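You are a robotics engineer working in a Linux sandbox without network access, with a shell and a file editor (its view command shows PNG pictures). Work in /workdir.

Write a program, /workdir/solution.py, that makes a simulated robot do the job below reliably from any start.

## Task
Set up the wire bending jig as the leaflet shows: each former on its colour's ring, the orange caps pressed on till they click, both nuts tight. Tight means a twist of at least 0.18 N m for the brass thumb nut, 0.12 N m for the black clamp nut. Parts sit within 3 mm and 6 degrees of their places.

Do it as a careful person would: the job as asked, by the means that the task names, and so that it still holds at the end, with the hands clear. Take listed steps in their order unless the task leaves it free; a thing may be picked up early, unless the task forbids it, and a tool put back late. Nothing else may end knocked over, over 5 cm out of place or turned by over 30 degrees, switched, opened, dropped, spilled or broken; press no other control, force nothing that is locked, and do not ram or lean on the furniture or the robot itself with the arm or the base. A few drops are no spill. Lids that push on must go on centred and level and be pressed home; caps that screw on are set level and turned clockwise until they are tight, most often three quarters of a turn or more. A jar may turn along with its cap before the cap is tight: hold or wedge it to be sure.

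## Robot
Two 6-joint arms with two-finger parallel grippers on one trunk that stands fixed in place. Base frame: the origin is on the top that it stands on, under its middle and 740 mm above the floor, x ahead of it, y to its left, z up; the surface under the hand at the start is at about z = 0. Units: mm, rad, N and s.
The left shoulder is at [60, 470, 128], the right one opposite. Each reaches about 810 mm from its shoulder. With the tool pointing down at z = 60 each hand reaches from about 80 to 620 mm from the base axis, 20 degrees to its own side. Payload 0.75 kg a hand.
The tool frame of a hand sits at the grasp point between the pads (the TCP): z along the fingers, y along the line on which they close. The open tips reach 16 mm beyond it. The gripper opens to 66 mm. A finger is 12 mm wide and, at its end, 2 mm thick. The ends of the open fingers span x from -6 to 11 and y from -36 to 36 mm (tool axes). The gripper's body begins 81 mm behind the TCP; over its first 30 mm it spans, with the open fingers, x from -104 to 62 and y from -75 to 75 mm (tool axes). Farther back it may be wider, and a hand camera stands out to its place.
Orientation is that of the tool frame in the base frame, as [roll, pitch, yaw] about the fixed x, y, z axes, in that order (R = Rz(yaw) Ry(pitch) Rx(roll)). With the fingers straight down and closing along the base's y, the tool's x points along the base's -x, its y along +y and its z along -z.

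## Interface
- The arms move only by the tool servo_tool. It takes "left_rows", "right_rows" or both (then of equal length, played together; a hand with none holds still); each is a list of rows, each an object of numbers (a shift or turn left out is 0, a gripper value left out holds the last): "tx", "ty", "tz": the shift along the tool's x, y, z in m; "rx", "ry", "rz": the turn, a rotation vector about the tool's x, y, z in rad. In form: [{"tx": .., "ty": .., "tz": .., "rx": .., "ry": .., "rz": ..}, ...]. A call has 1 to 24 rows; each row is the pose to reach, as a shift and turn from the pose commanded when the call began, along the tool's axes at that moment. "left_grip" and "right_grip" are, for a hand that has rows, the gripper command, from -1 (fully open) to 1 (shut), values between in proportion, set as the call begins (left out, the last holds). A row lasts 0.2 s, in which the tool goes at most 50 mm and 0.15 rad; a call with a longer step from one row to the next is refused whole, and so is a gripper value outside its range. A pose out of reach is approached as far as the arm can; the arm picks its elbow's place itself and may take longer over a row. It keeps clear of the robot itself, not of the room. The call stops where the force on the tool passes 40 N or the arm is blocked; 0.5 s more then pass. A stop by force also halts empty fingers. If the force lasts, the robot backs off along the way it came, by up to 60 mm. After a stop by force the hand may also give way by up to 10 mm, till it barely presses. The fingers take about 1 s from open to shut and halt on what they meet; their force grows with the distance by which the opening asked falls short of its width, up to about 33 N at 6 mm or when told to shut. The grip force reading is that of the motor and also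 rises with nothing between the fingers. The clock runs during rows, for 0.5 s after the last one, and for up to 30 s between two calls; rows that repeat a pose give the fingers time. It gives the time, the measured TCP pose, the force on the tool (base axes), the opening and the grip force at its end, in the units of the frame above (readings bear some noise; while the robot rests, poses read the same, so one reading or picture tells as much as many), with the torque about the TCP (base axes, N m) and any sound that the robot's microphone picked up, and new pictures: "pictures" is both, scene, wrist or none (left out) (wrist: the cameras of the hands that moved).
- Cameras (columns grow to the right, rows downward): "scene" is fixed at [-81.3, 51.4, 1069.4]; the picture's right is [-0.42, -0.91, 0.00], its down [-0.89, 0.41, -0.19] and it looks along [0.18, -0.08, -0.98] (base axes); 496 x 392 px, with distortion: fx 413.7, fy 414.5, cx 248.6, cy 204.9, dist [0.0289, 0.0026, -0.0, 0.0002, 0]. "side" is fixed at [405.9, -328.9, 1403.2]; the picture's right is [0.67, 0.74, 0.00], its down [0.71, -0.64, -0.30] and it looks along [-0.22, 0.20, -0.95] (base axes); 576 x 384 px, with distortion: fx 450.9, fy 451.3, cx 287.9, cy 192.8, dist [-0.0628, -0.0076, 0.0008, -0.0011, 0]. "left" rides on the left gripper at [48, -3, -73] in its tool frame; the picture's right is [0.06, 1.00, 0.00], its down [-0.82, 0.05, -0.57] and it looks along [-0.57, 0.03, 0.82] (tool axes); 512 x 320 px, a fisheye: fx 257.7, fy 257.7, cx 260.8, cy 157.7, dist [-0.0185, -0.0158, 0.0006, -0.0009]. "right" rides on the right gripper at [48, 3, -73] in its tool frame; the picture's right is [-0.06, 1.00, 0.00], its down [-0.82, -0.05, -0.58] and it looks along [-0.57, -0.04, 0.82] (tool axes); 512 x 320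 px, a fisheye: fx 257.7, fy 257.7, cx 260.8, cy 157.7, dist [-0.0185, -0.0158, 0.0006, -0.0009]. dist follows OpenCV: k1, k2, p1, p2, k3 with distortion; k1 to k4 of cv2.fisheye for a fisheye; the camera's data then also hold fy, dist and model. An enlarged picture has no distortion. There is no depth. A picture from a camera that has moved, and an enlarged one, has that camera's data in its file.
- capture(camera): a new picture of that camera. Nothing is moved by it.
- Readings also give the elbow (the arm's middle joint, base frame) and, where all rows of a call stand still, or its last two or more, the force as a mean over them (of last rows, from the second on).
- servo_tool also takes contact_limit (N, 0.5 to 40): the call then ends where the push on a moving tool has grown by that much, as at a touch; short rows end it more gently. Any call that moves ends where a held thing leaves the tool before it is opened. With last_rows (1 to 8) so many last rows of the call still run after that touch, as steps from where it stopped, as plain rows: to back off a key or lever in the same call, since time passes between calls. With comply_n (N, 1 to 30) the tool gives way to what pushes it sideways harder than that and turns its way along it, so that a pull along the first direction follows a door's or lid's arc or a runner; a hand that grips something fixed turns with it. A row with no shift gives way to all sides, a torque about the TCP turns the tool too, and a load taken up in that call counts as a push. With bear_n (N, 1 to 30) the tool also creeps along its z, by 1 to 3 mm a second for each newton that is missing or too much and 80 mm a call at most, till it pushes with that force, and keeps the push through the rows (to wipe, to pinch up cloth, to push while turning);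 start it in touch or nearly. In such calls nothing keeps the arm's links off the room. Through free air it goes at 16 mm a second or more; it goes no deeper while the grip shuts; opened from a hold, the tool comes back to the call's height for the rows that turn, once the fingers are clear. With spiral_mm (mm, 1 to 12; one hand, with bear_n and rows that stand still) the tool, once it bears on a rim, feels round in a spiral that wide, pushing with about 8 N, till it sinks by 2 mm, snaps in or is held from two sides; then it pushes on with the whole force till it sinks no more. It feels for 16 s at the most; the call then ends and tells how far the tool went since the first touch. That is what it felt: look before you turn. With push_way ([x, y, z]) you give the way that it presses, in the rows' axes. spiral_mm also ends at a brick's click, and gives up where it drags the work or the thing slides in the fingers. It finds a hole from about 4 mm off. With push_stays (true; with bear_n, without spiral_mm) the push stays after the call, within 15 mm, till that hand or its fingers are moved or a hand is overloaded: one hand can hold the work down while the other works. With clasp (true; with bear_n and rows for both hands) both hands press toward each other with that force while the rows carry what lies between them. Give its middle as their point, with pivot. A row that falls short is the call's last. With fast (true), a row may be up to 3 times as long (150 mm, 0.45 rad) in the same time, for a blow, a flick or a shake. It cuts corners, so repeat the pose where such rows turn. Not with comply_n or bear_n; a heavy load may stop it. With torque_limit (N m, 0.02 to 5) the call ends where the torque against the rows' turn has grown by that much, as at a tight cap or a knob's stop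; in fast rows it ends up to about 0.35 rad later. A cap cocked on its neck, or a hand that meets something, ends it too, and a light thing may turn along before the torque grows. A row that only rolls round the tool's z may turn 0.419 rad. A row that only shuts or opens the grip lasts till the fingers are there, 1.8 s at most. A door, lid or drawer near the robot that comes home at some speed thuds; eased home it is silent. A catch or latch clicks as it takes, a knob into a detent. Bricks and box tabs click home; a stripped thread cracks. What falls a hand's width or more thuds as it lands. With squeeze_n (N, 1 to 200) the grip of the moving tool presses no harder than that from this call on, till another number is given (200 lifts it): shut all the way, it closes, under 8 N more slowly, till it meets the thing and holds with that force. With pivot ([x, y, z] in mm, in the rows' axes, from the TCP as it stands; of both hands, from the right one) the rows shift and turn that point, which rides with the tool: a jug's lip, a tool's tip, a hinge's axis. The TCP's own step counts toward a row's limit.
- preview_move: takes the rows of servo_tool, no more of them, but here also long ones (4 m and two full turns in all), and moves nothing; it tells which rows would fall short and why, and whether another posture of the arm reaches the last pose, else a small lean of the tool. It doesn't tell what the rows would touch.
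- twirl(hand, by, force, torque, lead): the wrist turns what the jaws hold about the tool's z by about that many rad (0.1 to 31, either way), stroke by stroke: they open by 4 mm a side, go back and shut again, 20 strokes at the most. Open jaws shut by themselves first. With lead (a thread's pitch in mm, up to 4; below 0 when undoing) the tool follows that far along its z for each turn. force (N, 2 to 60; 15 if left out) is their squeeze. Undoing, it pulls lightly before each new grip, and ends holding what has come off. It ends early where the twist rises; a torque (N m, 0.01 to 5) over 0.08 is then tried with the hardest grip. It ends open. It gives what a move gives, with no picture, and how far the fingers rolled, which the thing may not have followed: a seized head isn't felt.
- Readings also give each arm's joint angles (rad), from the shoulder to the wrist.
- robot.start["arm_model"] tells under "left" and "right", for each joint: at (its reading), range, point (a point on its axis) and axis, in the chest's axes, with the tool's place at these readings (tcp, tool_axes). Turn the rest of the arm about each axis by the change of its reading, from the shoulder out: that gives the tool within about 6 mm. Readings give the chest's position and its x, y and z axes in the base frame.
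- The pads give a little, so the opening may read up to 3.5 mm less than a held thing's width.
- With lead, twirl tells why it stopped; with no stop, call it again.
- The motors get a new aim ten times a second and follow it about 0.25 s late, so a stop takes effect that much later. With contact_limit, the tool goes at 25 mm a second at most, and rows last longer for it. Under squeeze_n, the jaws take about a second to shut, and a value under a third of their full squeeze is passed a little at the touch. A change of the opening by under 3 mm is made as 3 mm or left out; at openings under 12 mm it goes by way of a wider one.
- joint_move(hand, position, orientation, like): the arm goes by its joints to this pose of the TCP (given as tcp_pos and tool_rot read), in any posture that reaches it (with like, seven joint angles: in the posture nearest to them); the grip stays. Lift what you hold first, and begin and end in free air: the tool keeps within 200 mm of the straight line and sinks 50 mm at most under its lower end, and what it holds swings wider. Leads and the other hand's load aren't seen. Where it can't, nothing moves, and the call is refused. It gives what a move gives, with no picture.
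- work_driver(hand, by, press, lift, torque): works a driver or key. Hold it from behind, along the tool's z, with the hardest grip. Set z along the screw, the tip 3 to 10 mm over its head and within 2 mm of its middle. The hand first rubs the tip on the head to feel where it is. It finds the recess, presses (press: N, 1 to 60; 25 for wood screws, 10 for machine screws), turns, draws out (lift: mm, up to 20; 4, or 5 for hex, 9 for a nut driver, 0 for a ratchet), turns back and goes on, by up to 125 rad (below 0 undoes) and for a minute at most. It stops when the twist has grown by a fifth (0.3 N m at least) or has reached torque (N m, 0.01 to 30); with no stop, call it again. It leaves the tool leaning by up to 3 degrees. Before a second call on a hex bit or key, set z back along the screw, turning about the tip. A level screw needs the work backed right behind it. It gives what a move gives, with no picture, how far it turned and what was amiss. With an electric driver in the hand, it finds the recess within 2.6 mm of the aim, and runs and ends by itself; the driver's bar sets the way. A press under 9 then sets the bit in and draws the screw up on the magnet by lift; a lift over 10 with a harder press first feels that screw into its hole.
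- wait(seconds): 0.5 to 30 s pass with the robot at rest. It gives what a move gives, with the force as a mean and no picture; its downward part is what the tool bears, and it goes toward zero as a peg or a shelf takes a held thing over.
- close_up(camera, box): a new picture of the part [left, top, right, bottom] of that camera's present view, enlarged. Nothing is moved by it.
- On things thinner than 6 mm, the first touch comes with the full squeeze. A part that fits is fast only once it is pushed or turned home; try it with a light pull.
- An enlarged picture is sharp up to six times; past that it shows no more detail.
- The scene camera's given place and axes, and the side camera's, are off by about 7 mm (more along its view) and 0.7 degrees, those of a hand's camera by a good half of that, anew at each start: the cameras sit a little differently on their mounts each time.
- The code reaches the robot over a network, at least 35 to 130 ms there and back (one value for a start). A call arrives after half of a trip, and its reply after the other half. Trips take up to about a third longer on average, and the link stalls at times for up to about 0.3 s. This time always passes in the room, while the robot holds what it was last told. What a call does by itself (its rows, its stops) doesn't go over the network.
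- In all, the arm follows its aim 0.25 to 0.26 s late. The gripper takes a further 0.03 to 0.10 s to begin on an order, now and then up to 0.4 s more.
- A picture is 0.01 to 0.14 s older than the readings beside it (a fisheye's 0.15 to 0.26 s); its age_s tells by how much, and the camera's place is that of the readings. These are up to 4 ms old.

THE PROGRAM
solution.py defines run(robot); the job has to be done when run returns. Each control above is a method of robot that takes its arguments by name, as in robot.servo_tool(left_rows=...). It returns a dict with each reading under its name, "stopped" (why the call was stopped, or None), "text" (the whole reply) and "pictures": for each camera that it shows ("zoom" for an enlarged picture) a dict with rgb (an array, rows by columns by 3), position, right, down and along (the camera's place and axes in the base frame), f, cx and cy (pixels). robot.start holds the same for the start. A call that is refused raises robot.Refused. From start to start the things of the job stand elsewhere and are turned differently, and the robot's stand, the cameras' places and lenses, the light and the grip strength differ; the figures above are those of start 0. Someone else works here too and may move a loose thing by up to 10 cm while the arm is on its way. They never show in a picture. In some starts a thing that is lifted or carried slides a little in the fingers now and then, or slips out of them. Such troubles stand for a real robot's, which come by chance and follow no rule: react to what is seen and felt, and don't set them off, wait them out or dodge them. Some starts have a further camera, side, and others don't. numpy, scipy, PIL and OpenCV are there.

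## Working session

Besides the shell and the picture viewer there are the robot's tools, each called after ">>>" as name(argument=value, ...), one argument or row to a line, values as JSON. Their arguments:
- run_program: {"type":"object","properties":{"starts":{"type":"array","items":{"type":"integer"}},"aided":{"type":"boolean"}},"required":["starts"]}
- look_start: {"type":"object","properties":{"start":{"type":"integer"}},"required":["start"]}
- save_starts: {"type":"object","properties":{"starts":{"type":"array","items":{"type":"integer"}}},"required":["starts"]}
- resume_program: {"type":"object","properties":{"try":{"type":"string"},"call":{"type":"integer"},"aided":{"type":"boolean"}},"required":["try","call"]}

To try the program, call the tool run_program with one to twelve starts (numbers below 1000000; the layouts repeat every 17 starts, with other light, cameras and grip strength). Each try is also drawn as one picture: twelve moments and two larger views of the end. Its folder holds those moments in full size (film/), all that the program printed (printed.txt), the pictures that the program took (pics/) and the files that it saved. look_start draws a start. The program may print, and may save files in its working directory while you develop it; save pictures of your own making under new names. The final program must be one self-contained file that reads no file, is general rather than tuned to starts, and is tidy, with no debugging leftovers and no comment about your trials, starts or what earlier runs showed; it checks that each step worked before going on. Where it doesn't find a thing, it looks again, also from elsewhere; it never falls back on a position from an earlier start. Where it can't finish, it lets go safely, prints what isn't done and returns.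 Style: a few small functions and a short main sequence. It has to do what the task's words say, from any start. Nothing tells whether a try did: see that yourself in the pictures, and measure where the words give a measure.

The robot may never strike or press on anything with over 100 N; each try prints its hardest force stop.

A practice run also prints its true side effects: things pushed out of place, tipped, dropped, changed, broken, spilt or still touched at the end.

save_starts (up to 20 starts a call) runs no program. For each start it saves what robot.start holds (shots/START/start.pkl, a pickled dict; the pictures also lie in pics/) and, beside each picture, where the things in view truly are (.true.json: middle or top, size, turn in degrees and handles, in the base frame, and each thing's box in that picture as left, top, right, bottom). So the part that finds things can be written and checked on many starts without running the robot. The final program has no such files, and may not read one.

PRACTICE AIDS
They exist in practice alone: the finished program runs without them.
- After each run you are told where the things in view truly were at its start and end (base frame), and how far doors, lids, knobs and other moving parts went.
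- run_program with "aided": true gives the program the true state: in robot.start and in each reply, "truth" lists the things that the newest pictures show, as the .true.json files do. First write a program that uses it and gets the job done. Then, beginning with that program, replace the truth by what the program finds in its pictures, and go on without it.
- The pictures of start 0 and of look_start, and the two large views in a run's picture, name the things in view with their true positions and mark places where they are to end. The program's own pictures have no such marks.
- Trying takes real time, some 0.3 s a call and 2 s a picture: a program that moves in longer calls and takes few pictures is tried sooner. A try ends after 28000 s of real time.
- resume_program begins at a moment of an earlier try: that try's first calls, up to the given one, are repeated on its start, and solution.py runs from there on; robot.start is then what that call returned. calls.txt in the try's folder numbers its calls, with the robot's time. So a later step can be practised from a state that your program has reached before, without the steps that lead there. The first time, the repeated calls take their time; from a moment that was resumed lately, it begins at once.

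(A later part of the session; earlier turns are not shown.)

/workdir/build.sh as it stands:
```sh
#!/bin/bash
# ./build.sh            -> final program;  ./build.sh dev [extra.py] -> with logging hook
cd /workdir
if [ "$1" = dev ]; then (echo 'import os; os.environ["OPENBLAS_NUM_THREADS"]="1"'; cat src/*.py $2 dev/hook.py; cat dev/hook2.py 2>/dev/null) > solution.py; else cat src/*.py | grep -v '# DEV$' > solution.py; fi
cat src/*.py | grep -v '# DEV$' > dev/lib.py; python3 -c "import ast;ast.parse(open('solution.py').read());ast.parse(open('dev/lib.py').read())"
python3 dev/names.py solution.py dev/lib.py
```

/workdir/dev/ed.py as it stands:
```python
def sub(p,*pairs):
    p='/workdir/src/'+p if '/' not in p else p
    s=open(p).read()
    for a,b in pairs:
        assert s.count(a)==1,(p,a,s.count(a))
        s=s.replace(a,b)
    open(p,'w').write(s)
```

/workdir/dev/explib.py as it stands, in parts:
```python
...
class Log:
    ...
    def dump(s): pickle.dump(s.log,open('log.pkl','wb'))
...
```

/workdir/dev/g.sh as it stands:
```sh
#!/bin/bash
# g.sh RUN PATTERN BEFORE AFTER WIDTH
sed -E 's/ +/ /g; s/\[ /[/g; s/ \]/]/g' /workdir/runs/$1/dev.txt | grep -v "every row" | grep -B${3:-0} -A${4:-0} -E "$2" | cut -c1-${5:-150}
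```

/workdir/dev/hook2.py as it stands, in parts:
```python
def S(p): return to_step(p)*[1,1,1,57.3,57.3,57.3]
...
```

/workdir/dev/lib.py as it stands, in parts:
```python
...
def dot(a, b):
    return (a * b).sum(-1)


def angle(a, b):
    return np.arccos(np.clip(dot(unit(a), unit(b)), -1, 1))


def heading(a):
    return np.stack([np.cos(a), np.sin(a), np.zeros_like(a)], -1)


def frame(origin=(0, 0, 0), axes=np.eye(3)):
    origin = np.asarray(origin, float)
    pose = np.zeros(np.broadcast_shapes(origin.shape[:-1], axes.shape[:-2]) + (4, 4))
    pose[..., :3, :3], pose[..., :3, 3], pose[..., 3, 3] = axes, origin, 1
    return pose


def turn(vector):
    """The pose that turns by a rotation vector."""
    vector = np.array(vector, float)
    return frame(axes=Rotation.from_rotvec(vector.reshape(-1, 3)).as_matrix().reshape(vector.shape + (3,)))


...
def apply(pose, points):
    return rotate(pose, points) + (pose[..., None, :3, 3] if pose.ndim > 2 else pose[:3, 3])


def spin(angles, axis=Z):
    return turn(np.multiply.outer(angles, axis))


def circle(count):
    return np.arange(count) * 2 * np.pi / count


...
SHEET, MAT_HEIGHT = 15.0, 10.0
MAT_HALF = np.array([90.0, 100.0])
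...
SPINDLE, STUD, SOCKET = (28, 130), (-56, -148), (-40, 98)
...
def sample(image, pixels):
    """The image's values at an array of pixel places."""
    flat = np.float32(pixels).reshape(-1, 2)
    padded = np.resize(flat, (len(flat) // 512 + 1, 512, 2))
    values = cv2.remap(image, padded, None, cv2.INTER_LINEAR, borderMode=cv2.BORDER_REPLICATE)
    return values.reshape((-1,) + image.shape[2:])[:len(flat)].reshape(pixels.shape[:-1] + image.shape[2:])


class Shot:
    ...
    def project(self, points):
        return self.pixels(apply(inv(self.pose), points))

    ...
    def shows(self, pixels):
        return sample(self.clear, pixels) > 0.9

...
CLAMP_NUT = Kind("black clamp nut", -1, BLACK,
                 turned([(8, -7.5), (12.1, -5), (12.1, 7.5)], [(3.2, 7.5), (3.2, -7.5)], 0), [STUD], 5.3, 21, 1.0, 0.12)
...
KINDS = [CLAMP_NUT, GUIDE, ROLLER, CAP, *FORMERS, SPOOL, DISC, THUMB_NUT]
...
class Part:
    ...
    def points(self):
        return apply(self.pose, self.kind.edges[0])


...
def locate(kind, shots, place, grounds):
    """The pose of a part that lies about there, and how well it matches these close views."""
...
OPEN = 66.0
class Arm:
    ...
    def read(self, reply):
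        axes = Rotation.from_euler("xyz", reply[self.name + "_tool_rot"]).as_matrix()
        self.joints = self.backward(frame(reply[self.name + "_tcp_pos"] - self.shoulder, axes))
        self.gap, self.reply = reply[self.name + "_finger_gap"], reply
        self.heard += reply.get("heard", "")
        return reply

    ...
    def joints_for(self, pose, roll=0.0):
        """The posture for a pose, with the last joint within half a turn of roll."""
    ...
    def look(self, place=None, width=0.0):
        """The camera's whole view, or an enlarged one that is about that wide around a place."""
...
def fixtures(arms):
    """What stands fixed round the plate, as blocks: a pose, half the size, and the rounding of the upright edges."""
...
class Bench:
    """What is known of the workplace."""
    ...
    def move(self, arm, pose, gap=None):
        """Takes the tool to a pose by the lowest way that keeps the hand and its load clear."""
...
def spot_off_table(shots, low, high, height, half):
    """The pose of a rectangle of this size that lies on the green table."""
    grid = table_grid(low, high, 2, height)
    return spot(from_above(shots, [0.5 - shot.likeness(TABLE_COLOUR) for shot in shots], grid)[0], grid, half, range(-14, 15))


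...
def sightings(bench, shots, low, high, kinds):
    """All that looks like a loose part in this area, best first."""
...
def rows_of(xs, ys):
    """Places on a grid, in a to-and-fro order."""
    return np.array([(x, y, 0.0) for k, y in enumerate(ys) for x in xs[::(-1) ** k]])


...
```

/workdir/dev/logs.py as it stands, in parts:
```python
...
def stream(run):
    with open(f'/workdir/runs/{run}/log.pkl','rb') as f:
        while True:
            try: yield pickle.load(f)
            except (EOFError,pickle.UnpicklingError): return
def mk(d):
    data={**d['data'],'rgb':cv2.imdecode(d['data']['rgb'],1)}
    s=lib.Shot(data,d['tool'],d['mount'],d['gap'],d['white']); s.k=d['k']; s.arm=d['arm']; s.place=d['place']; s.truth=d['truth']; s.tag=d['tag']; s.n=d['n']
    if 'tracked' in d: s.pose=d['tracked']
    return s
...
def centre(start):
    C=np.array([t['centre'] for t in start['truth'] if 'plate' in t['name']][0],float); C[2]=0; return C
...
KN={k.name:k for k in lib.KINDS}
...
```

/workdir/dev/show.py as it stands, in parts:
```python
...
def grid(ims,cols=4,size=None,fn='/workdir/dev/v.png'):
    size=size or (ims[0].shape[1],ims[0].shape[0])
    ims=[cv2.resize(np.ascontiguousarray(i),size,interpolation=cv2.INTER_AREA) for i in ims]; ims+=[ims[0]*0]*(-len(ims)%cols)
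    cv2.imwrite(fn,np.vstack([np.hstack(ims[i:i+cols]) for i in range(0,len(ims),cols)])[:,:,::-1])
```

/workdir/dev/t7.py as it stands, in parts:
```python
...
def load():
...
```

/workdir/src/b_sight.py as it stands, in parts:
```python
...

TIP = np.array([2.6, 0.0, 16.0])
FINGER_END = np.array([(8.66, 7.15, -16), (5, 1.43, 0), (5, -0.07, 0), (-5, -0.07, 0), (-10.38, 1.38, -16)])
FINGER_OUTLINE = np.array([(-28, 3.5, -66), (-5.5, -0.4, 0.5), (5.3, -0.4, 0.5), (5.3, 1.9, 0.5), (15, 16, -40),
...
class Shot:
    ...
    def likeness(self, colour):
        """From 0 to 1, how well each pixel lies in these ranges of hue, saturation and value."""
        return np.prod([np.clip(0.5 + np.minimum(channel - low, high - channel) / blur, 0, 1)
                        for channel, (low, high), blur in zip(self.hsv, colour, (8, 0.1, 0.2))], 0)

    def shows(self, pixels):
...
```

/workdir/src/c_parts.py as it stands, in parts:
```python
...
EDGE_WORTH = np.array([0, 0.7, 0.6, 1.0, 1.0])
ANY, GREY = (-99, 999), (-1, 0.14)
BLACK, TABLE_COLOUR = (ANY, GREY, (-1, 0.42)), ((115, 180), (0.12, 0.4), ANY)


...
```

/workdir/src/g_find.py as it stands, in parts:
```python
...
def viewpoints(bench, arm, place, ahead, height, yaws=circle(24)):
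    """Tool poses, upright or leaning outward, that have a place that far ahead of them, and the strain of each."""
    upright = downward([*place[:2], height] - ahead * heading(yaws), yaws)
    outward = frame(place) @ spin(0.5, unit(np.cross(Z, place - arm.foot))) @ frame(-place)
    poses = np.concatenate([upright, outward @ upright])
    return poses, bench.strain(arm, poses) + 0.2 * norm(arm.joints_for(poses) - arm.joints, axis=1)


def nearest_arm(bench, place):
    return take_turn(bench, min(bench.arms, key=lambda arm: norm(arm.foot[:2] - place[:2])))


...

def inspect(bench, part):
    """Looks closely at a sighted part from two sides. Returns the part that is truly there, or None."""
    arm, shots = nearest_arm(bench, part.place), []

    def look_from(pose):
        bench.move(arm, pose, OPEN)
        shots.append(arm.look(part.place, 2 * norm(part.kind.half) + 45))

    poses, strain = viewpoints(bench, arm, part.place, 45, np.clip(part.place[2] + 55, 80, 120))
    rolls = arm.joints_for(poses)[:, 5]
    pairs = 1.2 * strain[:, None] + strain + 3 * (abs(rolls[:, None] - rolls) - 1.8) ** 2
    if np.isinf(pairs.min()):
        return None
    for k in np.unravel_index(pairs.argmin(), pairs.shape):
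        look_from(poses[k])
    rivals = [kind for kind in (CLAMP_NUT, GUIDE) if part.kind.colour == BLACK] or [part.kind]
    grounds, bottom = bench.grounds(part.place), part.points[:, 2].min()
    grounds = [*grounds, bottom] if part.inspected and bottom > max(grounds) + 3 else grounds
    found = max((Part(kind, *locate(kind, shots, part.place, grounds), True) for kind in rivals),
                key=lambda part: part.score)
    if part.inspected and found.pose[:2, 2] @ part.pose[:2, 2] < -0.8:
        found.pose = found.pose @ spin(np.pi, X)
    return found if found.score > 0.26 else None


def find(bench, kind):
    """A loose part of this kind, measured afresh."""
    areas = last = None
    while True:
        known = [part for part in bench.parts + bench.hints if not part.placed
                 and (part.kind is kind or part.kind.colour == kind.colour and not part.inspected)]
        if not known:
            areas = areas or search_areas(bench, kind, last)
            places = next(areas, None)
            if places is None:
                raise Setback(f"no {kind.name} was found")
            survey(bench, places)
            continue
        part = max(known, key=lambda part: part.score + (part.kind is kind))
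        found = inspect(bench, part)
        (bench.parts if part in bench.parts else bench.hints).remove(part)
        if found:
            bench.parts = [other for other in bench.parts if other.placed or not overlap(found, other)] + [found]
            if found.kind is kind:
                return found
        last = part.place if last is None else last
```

View /workdir/dev/v.png

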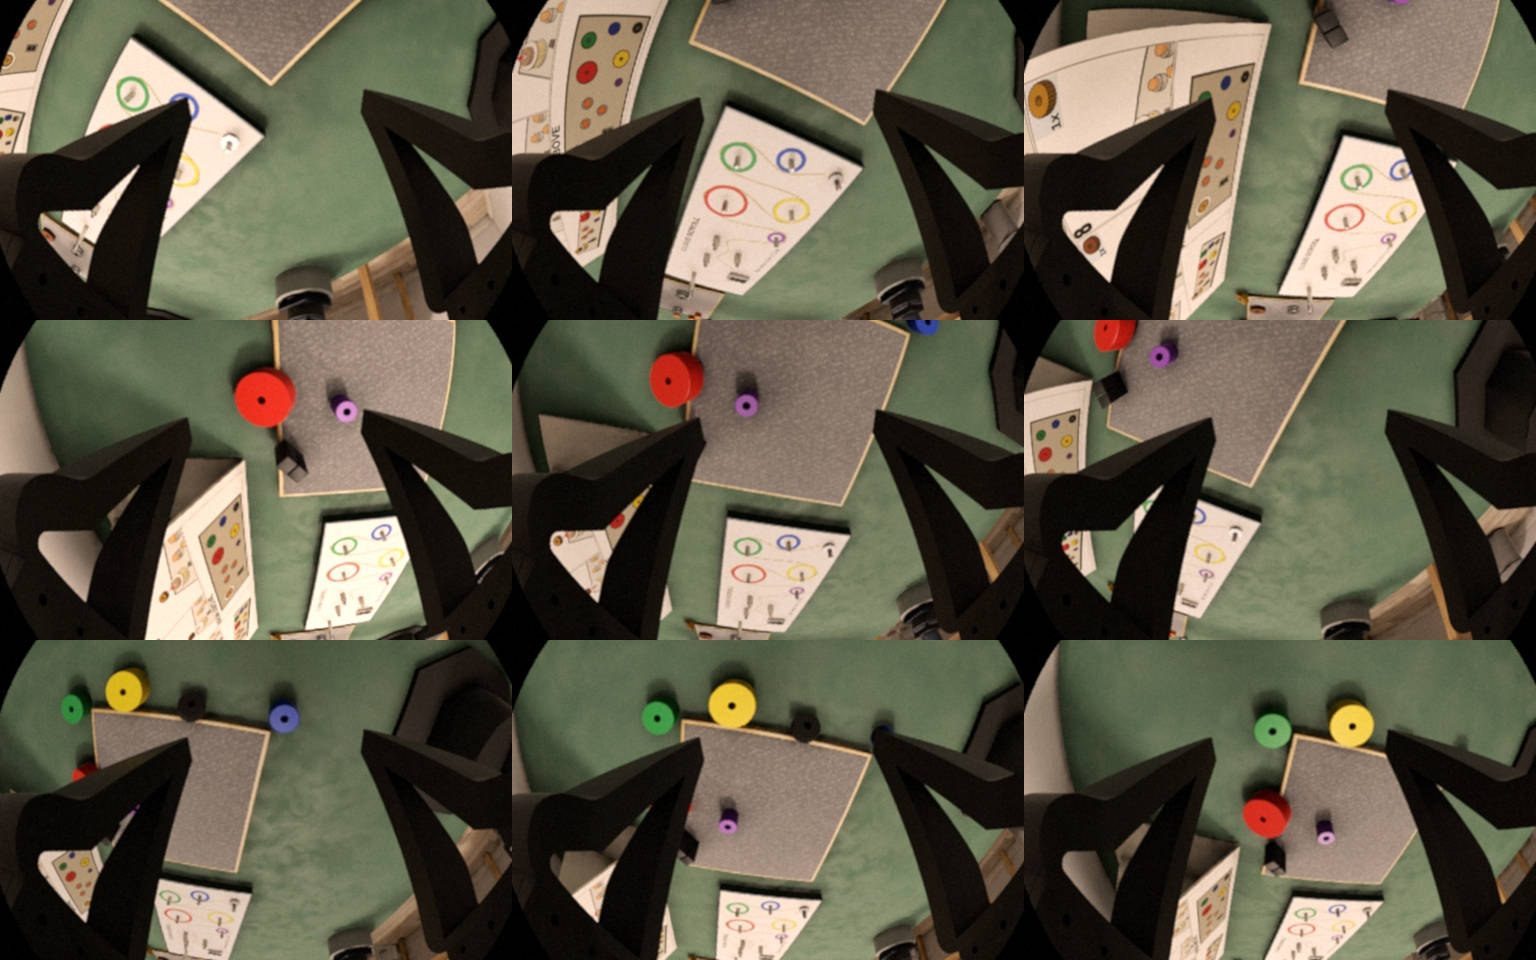

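View /workdir/dev/v2.png

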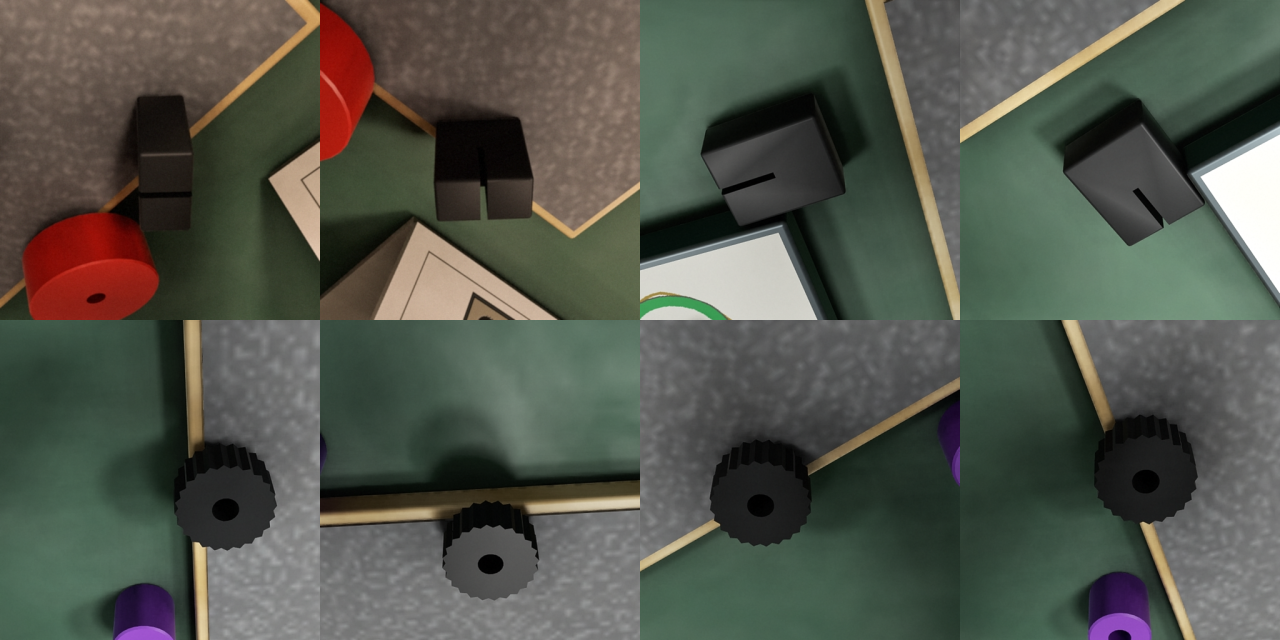

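```bash
cd /workdir/dev && cat > mkb.py <<'E'
"""benchmark set: first survey of each side from every full run"""
import glob,os
from logs import *; from lib import *
os.makedirs('bm',exist_ok=True)
for r in sorted(glob.glob('../runs/0*_start*')):
    run=os.path.basename(r)
    if int(run[:3])<12 or os.path.exists(f'bm/{run}.pkl') or not os.path.exists(r+'/log.pkl'): continue
    st=None; rw={}; loc=[]; arms=None
    for kind,n,tag,d in stream(run):
        if kind=='start': st=d
        if kind=='shot':
            d['tag']=tag; d['n']=n; rw[d['k']]=d
            if len(rw)>330: break
        if kind=='tracked' and d[0] in rw: rw[d[0]]['tracked']=d[1]
        if kind=='located': loc.append(d)
    if not st.get('truth'): continue
    sv={}
    for k,d in rw.items():
        ks=range(k,k+9)
        if d['arm'] not in sv and all(j in rw and rw[j]['place'] is None and 'tracked' not in rw[j] and rw[j]['arm']==d['arm'] for j in ks) and abs(rw[k+8]['tool'][1,3])>330: sv[d['arm']]=[rw[j] for j in ks]
    seen=set(); L=[]
    for d in loc:
        key=(d[2],tuple(np.round(d[3][:2]/15)))
        if key not in seen: seen.add(key); L.append((d,[rw[j] for j in range(d[0]-d[1]+1,d[0]+1)]))
    pickle.dump((st,sv,L,[d for d in rw.values() if d['k']<23 and 'tracked' in d and d['k'] not in(1,12)]),open(f'bm/{run}.pkl','wb')); print(run,list(sv),len(L),end='; ')
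E
python3 mkb.py; cat > c5.py <<'E'
import glob
from logs import *; from lib import *
np.set_printoptions(precision=2,suppress=True,linewidth=200)
done=set()
for f in sorted(glob.glob('bm/*.pkl'))[::-1]:
    n=int(f.split('start')[1][:-4]); st,sv,L,cal=pickle.load(open(f,'rb'))
    if n in done or 'right' not in sv: continue
    done.add(n); C=centre(st); S=[mk(d) for d in sv['right']]
    g=[t for t in st['truth'] if 'guide' in t['name']][0]['centre']-C
    def col(p):
        v=[[sample(c,s.project(p[None]))[0] for c in s.hsv] for s in S if s.shows(s.project(p[None]))[0]]
        return np.median(v,0)
    print(n,S[0].white if hasattr(S[0],'white') else sv['right'][0]['white'],'guide',col(g),'mat',col(np.array([0,-225,10.])),'table',col(np.array([-90,-250,0.])),'sheet',col(np.array([10,-110,15.])))
E
python3 c5.py
```

```text
012_start0 ['right', 'left'] 5; 012_start3 ['right'] 4; 012_start6 ['right', 'left'] 6; 013_start0 ['right', 'left'] 5; 013_start10 ['right'] 6; 013_start6 ['right', 'left'] 5; 013_start7 ['right'] 6; 014_start0 ['right', 'left'] 8; 014_start10 [] 0; 014_start15 ['right', 'left'] 14; 014_start3 ['right'] 4; 014_start6 ['right', 'left'] 5; 014_start7 ['right'] 6; 015_start1 ['right'] 2; 015_start10 ['right'] 18; 015_start11 ['right'] 14; 015_start12 ['right', 'left'] 12; 015_start13 ['right', 'left'] 10; 015_start14 ['left'] 18; 015_start2 ['right', 'left'] 19; 015_start4 ['right', 'left'] 18; 015_start5 ['right', 'left'] 23; 015_start7 ['right'] 15; 015_start8 ['right', 'left'] 24; 015_start9 ['right'] 22; 016_start2 [] 0; 016_start4 [] 0; 017_start12 ['left'] 3; 017_start14 ['left'] 3; 017_start3 ['left'] 5; 017_start7 ['left'] 3; 018_start18 ['right'] 4; 018_start20 ['right'] 2; 018_start21 ['right'] 6; 018_start22 ['right'] 2; 018_start24 ['right']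 2; 018_start25 ['right'] 2; 018_start26 ['right'] 2; 018_start28 ['right'] 2; 018_start29 ['right'] 2; 018_start30 ['right'] 2; 018_start32 ['right', 'left'] 42; 018_start33 ['right'] 2; 33 [1.   1.01 0.99] guide [191.88   0.11   0.03] mat [220.59   0.09   0.51] table [159.31   0.2    0.47] sheet [69.76  0.01  0.87]
32 [1.12 0.99 0.89] guide [23.93  0.11  0.13] mat [-5.3   0.03  0.52] table [128.49   0.16   0.49] sheet [216.7    0.03   0.91]
30 [1.02 1.   0.97] guide [268.65   0.02   0.3 ] mat [260.33   0.03   0.59] table [143.58   0.17   0.53] sheet [136.53   0.01   0.93]
29 [1.02 1.01 0.98] guide [199.6    0.03   0.06] mat [228.82   0.04   0.57] table [148.43   0.17   0.52] sheet [156.01   0.     0.9 ]
28 [1.   1.02 0.99] guide [197.44   0.04   0.27] mat [205.51   0.04   0.65] table [144.91   0.22   0.57] sheet [216.39   0.02   0.99]
26 [1.02 1.   0.98] guide [248.5    0.04   0.25] mat [250.9    0.03   0.67] table [149.48   0.14   0.64] sheet [136.43   0.01   0.97]
25 [1.03 1.   0.97] guide [169.7    0.02   0.28] mat [212.64   0.02   0.61] table [140.41   0.2    0.56] sheet [59.86  0.01  0.89]
24 [1. 1. 1.] guide [243.81   0.02   0.1 ] mat [246.9    0.02   0.77] table [142.36   0.15   0.74] sheet [229.78   0.     1.  ]
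22 [1.05 1.   0.95] guide [27.64  0.03  0.08] mat [253.72   0.04   0.56] table [144.03   0.18   0.51] sheet [214.45   0.02   0.95]
21 [1.02 1.01 0.97] guide [228.98   0.04   0.38] mat [229.96   0.05   0.59] table [149.95   0.19   0.56] sheet [226.61   0.02   0.96]
20 [1.1  0.99 0.92] guide [8.24 0.07 0.05] mat [262.96   0.03   0.61] table [145.71   0.16   0.56] sheet [106.95   0.01   0.9 ]
18 [1.08 1.   0.92] guide [34.37  0.04  0.23] mat [237.68   0.21   0.54] table [143.04   0.16   0.48] sheet [211.12   0.03   0.89]
9 [1.03 1.   0.97] guide [221.6    0.06   0.2 ] mat [225.05   0.06   0.63] table [157.76   0.18   0.56] sheet [58.65  0.01  0.91]
8 [1.   1.   0.99] guide [230.7    0.03   0.28] mat [236.79   0.03   0.64] table [146.29   0.2    0.58] sheet [73.12  0.01  0.99]
7 [1.04 1.01 0.95] guide [28.59  0.08  0.03] mat [39.51  0.02  0.46] table [127.66   0.16   0.46] sheet [53.67  0.01  0.86]
5 [1. 1. 1.] guide [225.02   0.06   0.13] mat [228.25   0.08   0.62] table [159.37   0.21   0.54] sheet [84.17  0.01  0.92]
4 [1.02 1.   0.98] guide [212.6    0.07   0.35] mat [216.31   0.08   0.56] table [153.83   0.21   0.56] sheet [41.07  0.01  0.91]
2 [0.99 1.02 1.  ] guide [213.77   0.12   0.06] mat [216.4    0.08   0.53] table [160.47   0.19   0.49] sheet [27.15  0.01  0.84]
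13 [1.05 1.   0.95] guide [55.48  0.02  0.29] mat [271.78   0.01   0.59] table [137.1    0.19   0.55] sheet [201.58   0.     0.86]
12 [1.06 1.01 0.93] guide [90.6   0.04  0.06] mat [233.75   0.06   0.51] table [152.63   0.19   0.46] sheet [83.24  0.01  0.84]
11 [1.03 1.01 0.96] guide [105.75   0.01   0.24] mat [218.77   0.01   0.6 ] table [139.84   0.2    0.53] sheet [177.44   0.02   0.97]
10 [1.03 1.01 0.96] guide [19.71  0.03  0.2 ] mat [252.81   0.02   0.51] table [140.84   0.19   0.43] sheet [133.88   0.01   0.86]
1 [1.02 0.99 0.98] guide [228.24   0.04   0.24] mat [230.28   0.29   0.68] table [155.     0.18   0.51] sheet [84.37  0.01  0.95]
6 [1. 1. 1.] guide [205.4    0.05   0.04] mat [223.23   0.04   0.56] table [151.75   0.17   0.53] sheet [124.05   0.01   0.88]
3 [0.99 1.01 1.  ] guide [208.86   0.09   0.05] mat [212.48   0.07   0.61] table [154.72   0.21   0.58] sheet [188.15   0.01   0.97]
15 [1.   1.02 0.98] guide [225.97   0.04   0.03] mat [231.73   0.03   0.59] table [148.25   0.17   0.54] sheet [152.05   0.01   0.98]
0 [1.03 1.   0.97] guide [202.28   0.03   0.06] mat [249.81   0.03   0.57] table [147.06   0.19   0.48] sheet [74.67  0.01  0.86]
```

```bash
cd /workdir/dev && cat > bm.py <<'E'
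import glob,sys,os
os.environ['OPENBLAS_NUM_THREADS']='1'
from logs import *; from lib import *; import lib
from types import SimpleNamespace as NS
cv2.setNumThreads(1)
np.set_printoptions(precision=2,suppress=True,linewidth=200)
FILES=sorted(glob.glob('/workdir/dev/bm/*.pkl'))[::-1]
num=lambda f:int(f.split('start')[1][:-4])
def nuts():
    if os.path.exists('/workdir/dev/nuts.pkl'): return pickle.load(open('/workdir/dev/nuts.pkl','rb'))
    N={}
    for f in FILES:
        l=[d for d,_ in pickle.load(open(f,'rb'))[2] if d[2]==CLAMP_NUT.name and d[5][1]>.3]
        if l: N.setdefault(num(f)%17,l[0][5][0])
    pickle.dump(N,open('/workdir/dev/nuts.pkl','wb')); return N
def truth(d,C,n):
    return [(t['name'],t['centre']-C,t.get('tilt',0)) for t in d['truth'] if t['name'] in KN]+[(CLAMP_NUT.name,NUT[n%17][:3,3],np.degrees(angle(NUT[n%17][:3,2],Z)))]
NUT=nuts()
def bench_of(st,sv,cal):
    C=centre(st); arms=[NS(foot=np.array([60,s*470,128.])-C) for s in(1,-1)]
    b=Bench(arms,fixtures(arms))
    foot=spot_off_table([mk(d) for d in cal],(110,-320),(290,320),0,(10,210))
    b.fixed.append((foot@frame(-10*X)@turn(.5*Y)@frame([100,0,150]),np.array([100,215,160]),0)); b.L=foot
    for a,l in sv.items():
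        s=1 if a=='left' else -1; pl=rows_of((-45,45,135),s*np.array([215,320,425])); lo,hi=pl.min(0)[:2]-100,pl.max(0)[:2]+100
        b.mats[s]=spot_off_table([mk(d) for d in l],lo+80,hi-80,MAT_HEIGHT,MAT_HALF),np.array([*MAT_HALF,MAT_HEIGHT]),0
    return b
def jobs():
    done=set(); J=[]
    for f in FILES:
        for a in pickle.load(open(f,'rb'))[1]:
            if (num(f),a) not in done: done.add((num(f),a)); J.append((f,a))
    return J
def one(job):
    f,a=job; st,sv,L,cal=pickle.load(open(f,'rb')); C=centre(st); b=bench_of(st,sv,cal); s=1 if a=='left' else -1
    pl=rows_of((-45,45,135),s*np.array([215,320,425])); lo,hi=pl.min(0)[:2]-100,pl.max(0)[:2]+100
    kinds=[k for k in KINDS if k.side==s and (len(sys.argv)<2 or any(w in k.name for w in sys.argv[1].split(',')))]
    if not kinds: return []
    seen=sightings(b,[mk(d) for d in sv[a]],lo,hi,kinds); T=truth({'truth':st['truth']},C,num(f))+truth(sv[a][4],C,num(f))[:-1]; out=[]
    same=lambda p,nm:p.kind.name==nm or p.kind.colour==KN[nm].colour
    for nm,c,_ in truth({'truth':st['truth']},C,num(f)):
        if KN[nm] in kinds:
            m=[p for p in seen if same(p,nm) and norm((p.place-c)[:2])<20]
            out.append((num(f),nm,m[0].score if m else 0,norm((m[0].place-c)[:2]) if m else 99))
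    for p in seen:
        if all(norm((p.place-c)[:2])>20 for nm,c,_ in T): out.append((num(f),'false '+p.kind.name,p.score,0))
    return out
if __name__=='__main__':
    from multiprocessing import Pool
    R=sum(Pool(2).map(one,jobs()),[])
    for nm in sorted({r[1] for r in R}):
        r=[x for x in R if x[1]==nm]; sc=np.array([x[2] for x in r])
        if nm.startswith('false'): print(nm,len(r),np.sort(sc)[::-1][:6])
        else: print(nm,len(r),'median',np.median(sc).round(2),'low',[(x[0],round(float(x[2]),2)) for x in sorted(r,key=lambda x:x[2])[:5]],'far',[(x[0],int(x[3])) for x in r if 6<x[3]<99])
E
time python3 bm.py
```

```text
black clamp nut 27 median 0.32 low [(32, 0.0), (21, 0.17), (15, 0.18), (2, 0.2), (3, 0.2)] far [(21, 15)]
blue former 27 median 0.39 low [(2, 0.3), (5, 0.32), (1, 0.33), (12, 0.34), (7, 0.34)] far []
brass thumb nut 13 median 0.37 low [(13, 0.18), (7, 0.24), (32, 0.27), (8, 0.29), (4, 0.32)] far []
brown brake disc 13 median 0.38 low [(7, 0.31), (3, 0.34), (4, 0.34), (32, 0.35), (8, 0.35)] far []
false black clamp nut 35 [0.23 0.23 0.21 0.2  0.2  0.19]
false blue former 18 [0.19 0.18 0.18 0.17 0.17 0.16]
false gold wire spool 12 [0.22 0.18 0.16 0.16 0.16 0.15]
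false slotted wire guide 29 [0.18 0.17 0.17 0.16 0.15 0.15]
false steel roller 15 [0.26 0.19 0.18 0.17 0.16 0.16]
gold wire spool 13 median 0.49 low [(13, 0.0), (14, 0.34), (8, 0.39), (4, 0.4), (32, 0.42)] far []
green former 27 median 0.31 low [(0, 0.18), (2, 0.23), (29, 0.26), (6, 0.27), (32, 0.27)] far []
orange axle cap 39 median 0.35 low [(13, 0.0), (13, 0.0), (14, 0.24), (8, 0.26), (4, 0.26)] far []
purple former 27 median 0.38 low [(2, 0.23), (5, 0.27), (9, 0.28), (12, 0.29), (22, 0.3)] far []
red former 27 median 0.41 low [(20, 0.31), (10, 0.33), (2, 0.35), (12, 0.35), (29, 0.37)] far []
slotted wire guide 27 median 0.31 low [(28, 0.0), (5, 0.18), (32, 0.24), (21, 0.25), (8, 0.28)] far [(25, 7), (21, 7), (8, 7), (5, 17), (4, 6), (11, 8)]
steel roller 39 median 0.4 low [(13, 0.0), (13, 0.0), (13, 0.0), (8, 0.15), (6, 0.23)] far []
yellow former 27 median 0.38 low [(2, 0.21), (1, 0.23), (4, 0.26), (21, 0.29), (5, 0.31)] far []
real	1m29.023s
user	2m51.333s
sys	0m1.989s
```

```bash
cd /workdir && python3 - <<'E'
import sys; sys.path.insert(0,'dev')
from ed import sub
sub('c_parts.py',('''ANY, GREY = (-99, 999), (-1, 0.14)
BLACK, TABLE_COLOUR = (ANY, GREY, (-1, 0.42)), ((115, 180), (0.12, 0.4), ANY)
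''',''))
sub('b_sight.py',('''TIP = np.array([2.6, 0.0, 16.0])
''','''ANY, GREY = (-99, 999), (-1, 0.26)
BLACK, TABLE_COLOUR = (ANY, GREY, (-1, 0.45)), ((95, 180), (0.1, 0.45), ANY)
TIP = np.array([2.6, 0.0, 16.0])
'''),('''        return np.prod([np.clip(0.5 + np.minimum(channel - low, high - channel) / blur, 0, 1)
                        for channel, (low, high), blur in zip(self.hsv, colour, (8, 0.1, 0.2))], 0)
''','''        inside = np.prod([np.clip(0.5 + np.minimum(channel - low, high - channel) / blur, 0, 1)
                          for channel, (low, high), blur in zip(self.hsv, colour, (8, 0.1, 0.2))], 0)
        return inside * (1 - self.likeness(TABLE_COLOUR)) if colour[1] == GREY else inside
'''))
E
./build.sh dev; cd dev; time python3 bm.py black,guide,roller,spool
```

```text
black clamp nut 27 median 0.32 low [(15, 0.2), (21, 0.21), (2, 0.21), (4, 0.21), (3, 0.23)] far [(21, 7)]
false black clamp nut 67 [0.23 0.23 0.22 0.21 0.2  0.19]
false gold wire spool 15 [0.29 0.22 0.19 0.18 0.18 0.16]
false slotted wire guide 51 [0.17 0.17 0.16 0.16 0.16 0.15]
false steel roller 23 [0.25 0.24 0.2  0.19 0.19 0.18]
gold wire spool 13 median 0.49 low [(13, 0.0), (14, 0.35), (8, 0.38), (4, 0.41), (7, 0.44)] far []
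slotted wire guide 27 median 0.31 low [(28, 0.23), (8, 0.26), (22, 0.26), (11, 0.27), (9, 0.27)] far [(28, 9), (25, 7), (21, 6), (8, 6), (5, 9), (4, 6), (11, 8)]
steel roller 39 median 0.4 low [(13, 0.0), (13, 0.0), (13, 0.0), (8, 0.13), (6, 0.22)] far []
real	1m16.866s
user	2m28.811s
sys	0m1.398s
```

```bash
cd /workdir/dev && cat > bl.py <<'E'
from bm import *
OFF=float(os.environ.get('OFF',0))
def one(f):
    st,sv,L,cal=pickle.load(open(f,'rb')); C=centre(st); out=[]; nf=0
    for (k,n,name,place,grounds,_),ds in L:
        if len(sys.argv)>1 and not any(w in name for w in sys.argv[1].split(',')): continue
        T=[t for t in truth(ds[-1],C,num(f)) if t[0]==name and norm((t[1]-place)[:2])<22]
        if name==CLAMP_NUT.name and norm(place[:2]-STUD)<20: continue
        if not T:
            nf+=1
            if OFF or nf>4: continue
        pose,sc=locate(KN[name],[mk(d) for d in ds],T[0][1]+OFF*heading(np.float64(k*2.4)) if OFF else place,grounds)
        tl=np.degrees(angle(pose[:3,2],Z))
        if T: out.append((num(f),name,sc,norm(pose[:3,3]-T[0][1]),abs(tl-T[0][2]),k,os.path.basename(f)[:3]))
        else: out.append((num(f),'false '+name,sc,0,0,k))
    return out
if __name__=='__main__':
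    from multiprocessing import Pool
    best={}
    for f in FILES:
        if os.path.getsize(f)>os.path.getsize(best.get(num(f),'/dev/null')): best[num(f)]=f
    R=sum(Pool(2).map(one,list(best.values()),1),[])
    for nm in sorted({r[1] for r in R}):
        r=[x for x in R if x[1]==nm]; sc=np.array([x[2] for x in r])
        if nm.startswith('false'): print(nm,len(r),[(x[0],x[5],round(float(x[2]),2)) for x in sorted(r,key=lambda x:-x[2])[:4]])
        else: print(nm,len(r),'med',np.median(sc).round(2),'low',[(x[0],x[5],round(float(x[2]),2)) for x in sorted(r,key=lambda x:x[2])[:4]],'bad',[(x[0],x[5],int(x[3]),int(x[4]),round(float(x[2]),2)) for x in r if x[3]>4 or x[4]>6])
E
time python3 bl.py; time OFF=11 python3 bl.py black,guide,roller,cap
```

```text
black clamp nut 29 med 0.43 low [(11, 52, 0.1), (21, 35, 0.23), (15, 33, 0.32), (18, 35, 0.34)] bad [(21, 35, 12, 0, 0.23), (7, 33, 1, 10, 0.42), (11, 52, 17, 116, 0.1), (1, 33, 0, 82, 0.36)]
blue former 6 med 0.55 low [(14, 111, 0.46), (10, 104, 0.52), (2, 120, 0.54), (5, 125, 0.56)] bad []
brass thumb nut 11 med 0.48 low [(0, 93, 0.07), (15, 121, 0.08), (0, 75, 0.45), (15, 102, 0.45)] bad [(15, 121, 45, 141, 0.08), (0, 93, 43, 53, 0.07)]
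brown brake disc 9 med 0.52 low [(2, 155, 0.39), (10, 142, 0.45), (6, 65, 0.48), (6, 68, 0.49)] bad []
false black clamp nut 20 [(5, 50, 0.23), (5, 43, 0.22), (21, 33, 0.21), (9, 40, 0.21)]
false gold wire spool 3 [(15, 59, 0.18), (15, 72, 0.11), (15, 57, 0.04)]
false slotted wire guide 33 [(1, 33, 0.22), (6, 33, 0.18), (0, 46, 0.17), (8, 33, 0.17)]
false steel roller 5 [(3, 57, 0.17), (7, 70, 0.14), (7, 68, 0.1), (9, 78, 0.1)]
gold wire spool 8 med 0.57 low [(8, 156, 0.54), (0, 61, 0.56), (14, 139, 0.56), (6, 58, 0.56)] bad []
green former 7 med 0.45 low [(10, 111, 0.43), (5, 132, 0.44), (2, 127, 0.45), (4, 174, 0.45)] bad []
orange axle cap 27 med 0.47 low [(13, 83, 0.42), (12, 108, 0.43), (5, 89, 0.43), (4, 129, 0.44)] bad []
purple former 8 med 0.5 low [(2, 105, 0.37), (2, 100, 0.42), (10, 97, 0.47), (5, 113, 0.49)] bad []
red former 5 med 0.49 low [(14, 132, 0.43), (10, 125, 0.48), (2, 141, 0.49), (5, 151, 0.51)] bad []
slotted wire guide 20 med 0.4 low [(11, 67, 0.28), (11, 42, 0.35), (11, 40, 0.35), (4, 47, 0.36)] bad [(11, 67, 5, 57, 0.28)]
steel roller 36 med 0.49 low [(5, 75, 0.37), (8, 93, 0.4), (5, 61, 0.41), (4, 117, 0.42)] bad []
yellow former 5 med 0.56 low [(14, 125, 0.43), (5, 144, 0.55), (2, 134, 0.56), (8, 142, 0.6)] bad []
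black clamp nut 29 med 0.42 low [(11, 52, 0.11), (13, 35, 0.21), (2, 35, 0.21), (11, 33, 0.21)] bad [(33, 33, 9, 0, 0.24), (26, 33, 4, 0, 0.26), (18, 35, 15, 71, 0.23), (7, 33, 1, 10, 0.42), (2, 35, 10, 61, 0.21), (5, 36, 6, 0, 0.24), (13, 35, 7, 71, 0.21), (11, 33, 14, 8, 0.21), (11, 52, 11, 116, 0.11)]
orange axle cap 27 med 0.47 low [(13, 83, 0.42), (5, 89, 0.43), (12, 108, 0.43), (4, 129, 0.44)] bad []
slotted wire guide 20 med 0.38 low [(4, 47, 0.17), (8, 42, 0.2), (8, 47, 0.21), (4, 33, 0.23)] bad [(21, 33, 8, 79, 0.24), (4, 33, 9, 78, 0.23), (4, 47, 6, 0, 0.17), (9, 45, 8, 0, 0.23), (8, 42, 6, 89, 0.2), (8, 47, 7, 0, 0.21), (11, 40, 13, 13, 0.25), (11, 67, 15, 30, 0.31)]
steel roller 36 med 0.37 low [(13, 57, 0.17), (5, 75, 0.17), (8, 68, 0.19), (5, 68, 0.21)] bad [(3, 53, 8, 71, 0.24), (3, 63, 7, 62, 0.22), (14, 55, 8, 0, 0.24), (14, 63, 3, 8, 0.23), (12, 69, 8, 7, 0.27), (4, 88, 7, 67, 0.22), (4, 94, 5, 61, 0.22), (4, 117, 7, 9, 0.27), (2, 58, 5, 8, 0.25), (9, 64, 7, 0, 0.26), (9, 71, 4, 0, 0.52), (8, 68, 12, 21, 0.19), (5, 68, 7, 53, 0.21), (5, 75, 7, 35, 0.17), (13, 57, 7, 28, 0.17), (13, 64, 7, 0, 0.32), (13, 71, 8, 0, 0.26), (10, 55, 5, 11, 0.26)]
real	0m39.199s
user	1m14.106s
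sys	0m1.930s

real	0m17.530s
user	0m32.765s
sys	0m1.160s
```

```bash
cd /workdir && python3 - <<'E'
import sys; sys.path.insert(0,'dev')
from ed import sub
s=open('src/g_find.py').read()
a=s.index('def inspect'); b=s.index('def find(')
s=s[:a]+'''def close_views(bench, part):
    """Enlarged views of a part from two sides."""
    arm = nearest_arm(bench, part.place)
    poses, strain = viewpoints(bench, arm, part.place, 45, np.clip(part.place[2] + 55, 80, 120))
    rolls = arm.joints_for(poses)[:, 5]
    pairs = 1.2 * strain[:, None] + strain + 3 * (abs(rolls[:, None] - rolls) - 1.8) ** 2
    for k in np.unravel_index(pairs.argmin(), pairs.shape) if np.isfinite(pairs.min()) else ():
        bench.move(arm, poses[k], OPEN)
        yield arm.look(part.place, 2 * norm(part.kind.half) + 45)


def inspect(bench, part):
    """Looks closely at a sighted part. Returns the part that is truly there, or None.

    A part that was laid on its side keeps its top at the end where it was.
    """
    shots, rivals = list(close_views(bench, part)), []
    grounds, bottom = bench.grounds(part.place), part.points[:, 2].min()
    grounds = [*grounds, bottom] if part.inspected and bottom > max(grounds) + 3 else grounds
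    for place in part.place + np.vstack([0 * X, 10 * heading(circle(6))]):
        if shots and all(rival.score < 0.35 for rival in rivals):
            rivals += [Part(kind, *locate(kind, shots, place, grounds), True)
                       for kind in KINDS if kind.colour == part.kind.colour]
    found = max((rival for rival in rivals if rival.score > 0.27), key=lambda rival: rival.score, default=None)
    if found and part.inspected and found.pose[:2, 2] @ part.pose[:2, 2] < -0.8:
        found.pose = found.pose @ spin(np.pi, X)
    return found


'''+s[b:]
open('src/g_find.py','w').write(s)
E
./build.sh dev; dev/g.sh 018_start18 "=====" 0 22 170 | tail -19; cd dev; grep -n "def draw" -A14 t5.py; cat > vl.py <<'E'
from bm import *; from show import grid
def draw(kind,s,pose,txt='',g=.6):
    im=np.uint8(np.clip(s.rgb,0,1)**g*255).copy()
    P,T,A,B,O,so=kind.edges; si=apply(inv(pose),s.pose[None,:3,3])-P; f,a=dot(si,A)>0,dot(si,B)>0
    for p in s.project(apply(pose,P[(f!=a)|(f&(so>0))])): cv2.circle(im,tuple(np.int32(p*8)),14,(255,255,0),-1,cv2.LINE_AA,3)
    cv2.putText(im,txt,(5,35),0,1.2,(255,255,0),2); return im
if __name__=='__main__':
    ims=[]
    for a in sys.argv[1:]:
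        run,ks=a.split(':'); ks=[int(k) for k in ks.split(',')]
        L={}
        for kind,n,tag,d in stream(run):
            if kind=='located' and d[0] in ks and d[5][1]>L.get(d[0],(0,)*5+((0,0),))[5][1]: L[d[0]]=d
        st,sh=shots(run,lambda d:d['k'] in ks or d['k']+1 in ks)
        for s in sh:
            d=L.get(s.k) or L[s.k+1]; ims.append(draw(KN[d[2]],s,d[5][0],f'{s.k} {np.degrees(angle(d[5][0][:3,2],Z)):.0f} {d[5][1]:.2f}'))
    grid(ims,min(len(ims),4),(330,330))
E
python3 vl.py 015_start1:33 018_start18:33,35 015_start7:33
```

```text
[73 118s #35] locate black clamp nut [-45.61 -418.54 11.4] 0.32
[73 118s #35] locate slotted wire guide [-48.72 -417.6 19.04] 0.19
[73 118s #35] part black clamp nut [-45.61 -418.54 11.4] 54 0.32 TRUE
[75 125s #35] >> preview_move None ["right hand would fall short: row 10 (row 10: the arm would meet the robot's body; short by 19.0 mm and 0.0 rad; no clear posture reac
[77 130s #35] grasp right strain 6.11 lean 50.61 slant 20.0 own 6.42
[78 130s #36] resight 0.3 [-0.85 0.28 -0.42]
[79 133s #36] UNSETTLED [5.61 -7.11 5.5] 31.4
[81 136s #36] SETBACK the fingers did not get round it
[85 146s #38] locate slotted wire guide [-51.19 -416.06 16.1] 0.22
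[85 146s #38] part black clamp nut [-45.59 -418.43 11.43] 53 0.34 TRUE
[87 153s #38] >> preview_move None ['right hand would fall short: row 8, 9, 10 (row 8: joint 6 at its end (1 is at the shoulder); short by 2.0 mm and 2.251 rad; another p
[88 153s #38] >> preview_move None ['right hand would fall short: row 8, 9, 10 (row 8: joint 6 at its end (1 is at the shoulder); short by 2.0 mm and 2.234 rad; another p
[89 153s #38] >> preview_move None ['right hand would fall short: row 7, 8, 9, 10 (row 7: joint 6 at its end (1 is at the shoulder); short by 2.0 mm and 2.688 rad; anothe
[90 153s #38] >> preview_move None ['right hand would fall short: row 8, 9, 10 (row 8: joint 6 at its end (1 is at the shoulder); short by 2.0 mm and 2.234 rad; another p
[91 153s #38] >> preview_move None ['right hand would fall short: row 8, 9, 10 (row 8: joint 6 at its end (1 is at the shoulder); short by 1.0 mm and 2.234 rad; another p
[92 153s #38] >> preview_move None ['right hand would fall short: row 8, 9, 10 (row 8: joint 6 at its end (1 is at the shoulder); short by 2.0 mm and 2.234 rad; another p
[94 159s #38] grasp right strain 7.06 lean 46.56 slant 30.0 own 6.13
[95 159s #39] resight 0.29 [-0.81 -0.3 -0.23]
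[97 162s #39] gripped 23.5 24.2 [0.44 -0.09 -0.56 0.02 0. -0.14]
6:def draw(kind,s,pose,R=None,txt='',size=256):
7-    P,T,A,B,O,so=kind.edges; sight=apply(inv(pose),s.pose[:3,3])-P; a=dot(sight,A)>0;b=dot(sight,B)>0; so=np.where(a!=b,4,so*a)
8-    c=s.project(pose[:3,3]); R=R or norm(kind.half)*1.15*s.data['f']/norm(pose[:3,3]-s.pose[:3,3]); f=size/2/R
9-    im=cv2.warpAffine(np.uint8(255*(s.data['rgb']/255)**.75),np.array([[f,0,size/2-f*c[0]],[0,f,size/2-f*c[1]]]),(size,size))
10-    for p,k in zip((s.project(apply(pose,P))-c)*f+size/2,so):
11-        if k: cv2.circle(im,tuple(np.int32(p*8)),9,[(0,0,0),(0,255,255),(0,255,0),(255,0,255),(255,255,255)][k],-1,cv2.LINE_AA,3)
12-    cv2.putText(im,txt,(2,12),0,.42,(255,255,0),1); return im
13-if __name__=='__main__':
14-  ims=[]; out=[]
15-  for n in (1,2,5,7,8,9,11,12,13,15,16,21):
16-    st,sh=sset(n,lambda d:d['tag'] not in('cal','survey')); C=centre(st)
17-    for a,b in zip(sh[::2],sh[1::2]):
18-        t=min(b.truth,key=lambda t:norm(t['centre']-C-a.place)); k=K[a.tag]
19-        moved=norm(t['centre']-C-a.place)>3
20-        t0=time.time(); P,S=locate(k,[a,b],a.place+np.random.normal(0,2.5,3)); dt=time.time()-t0
```

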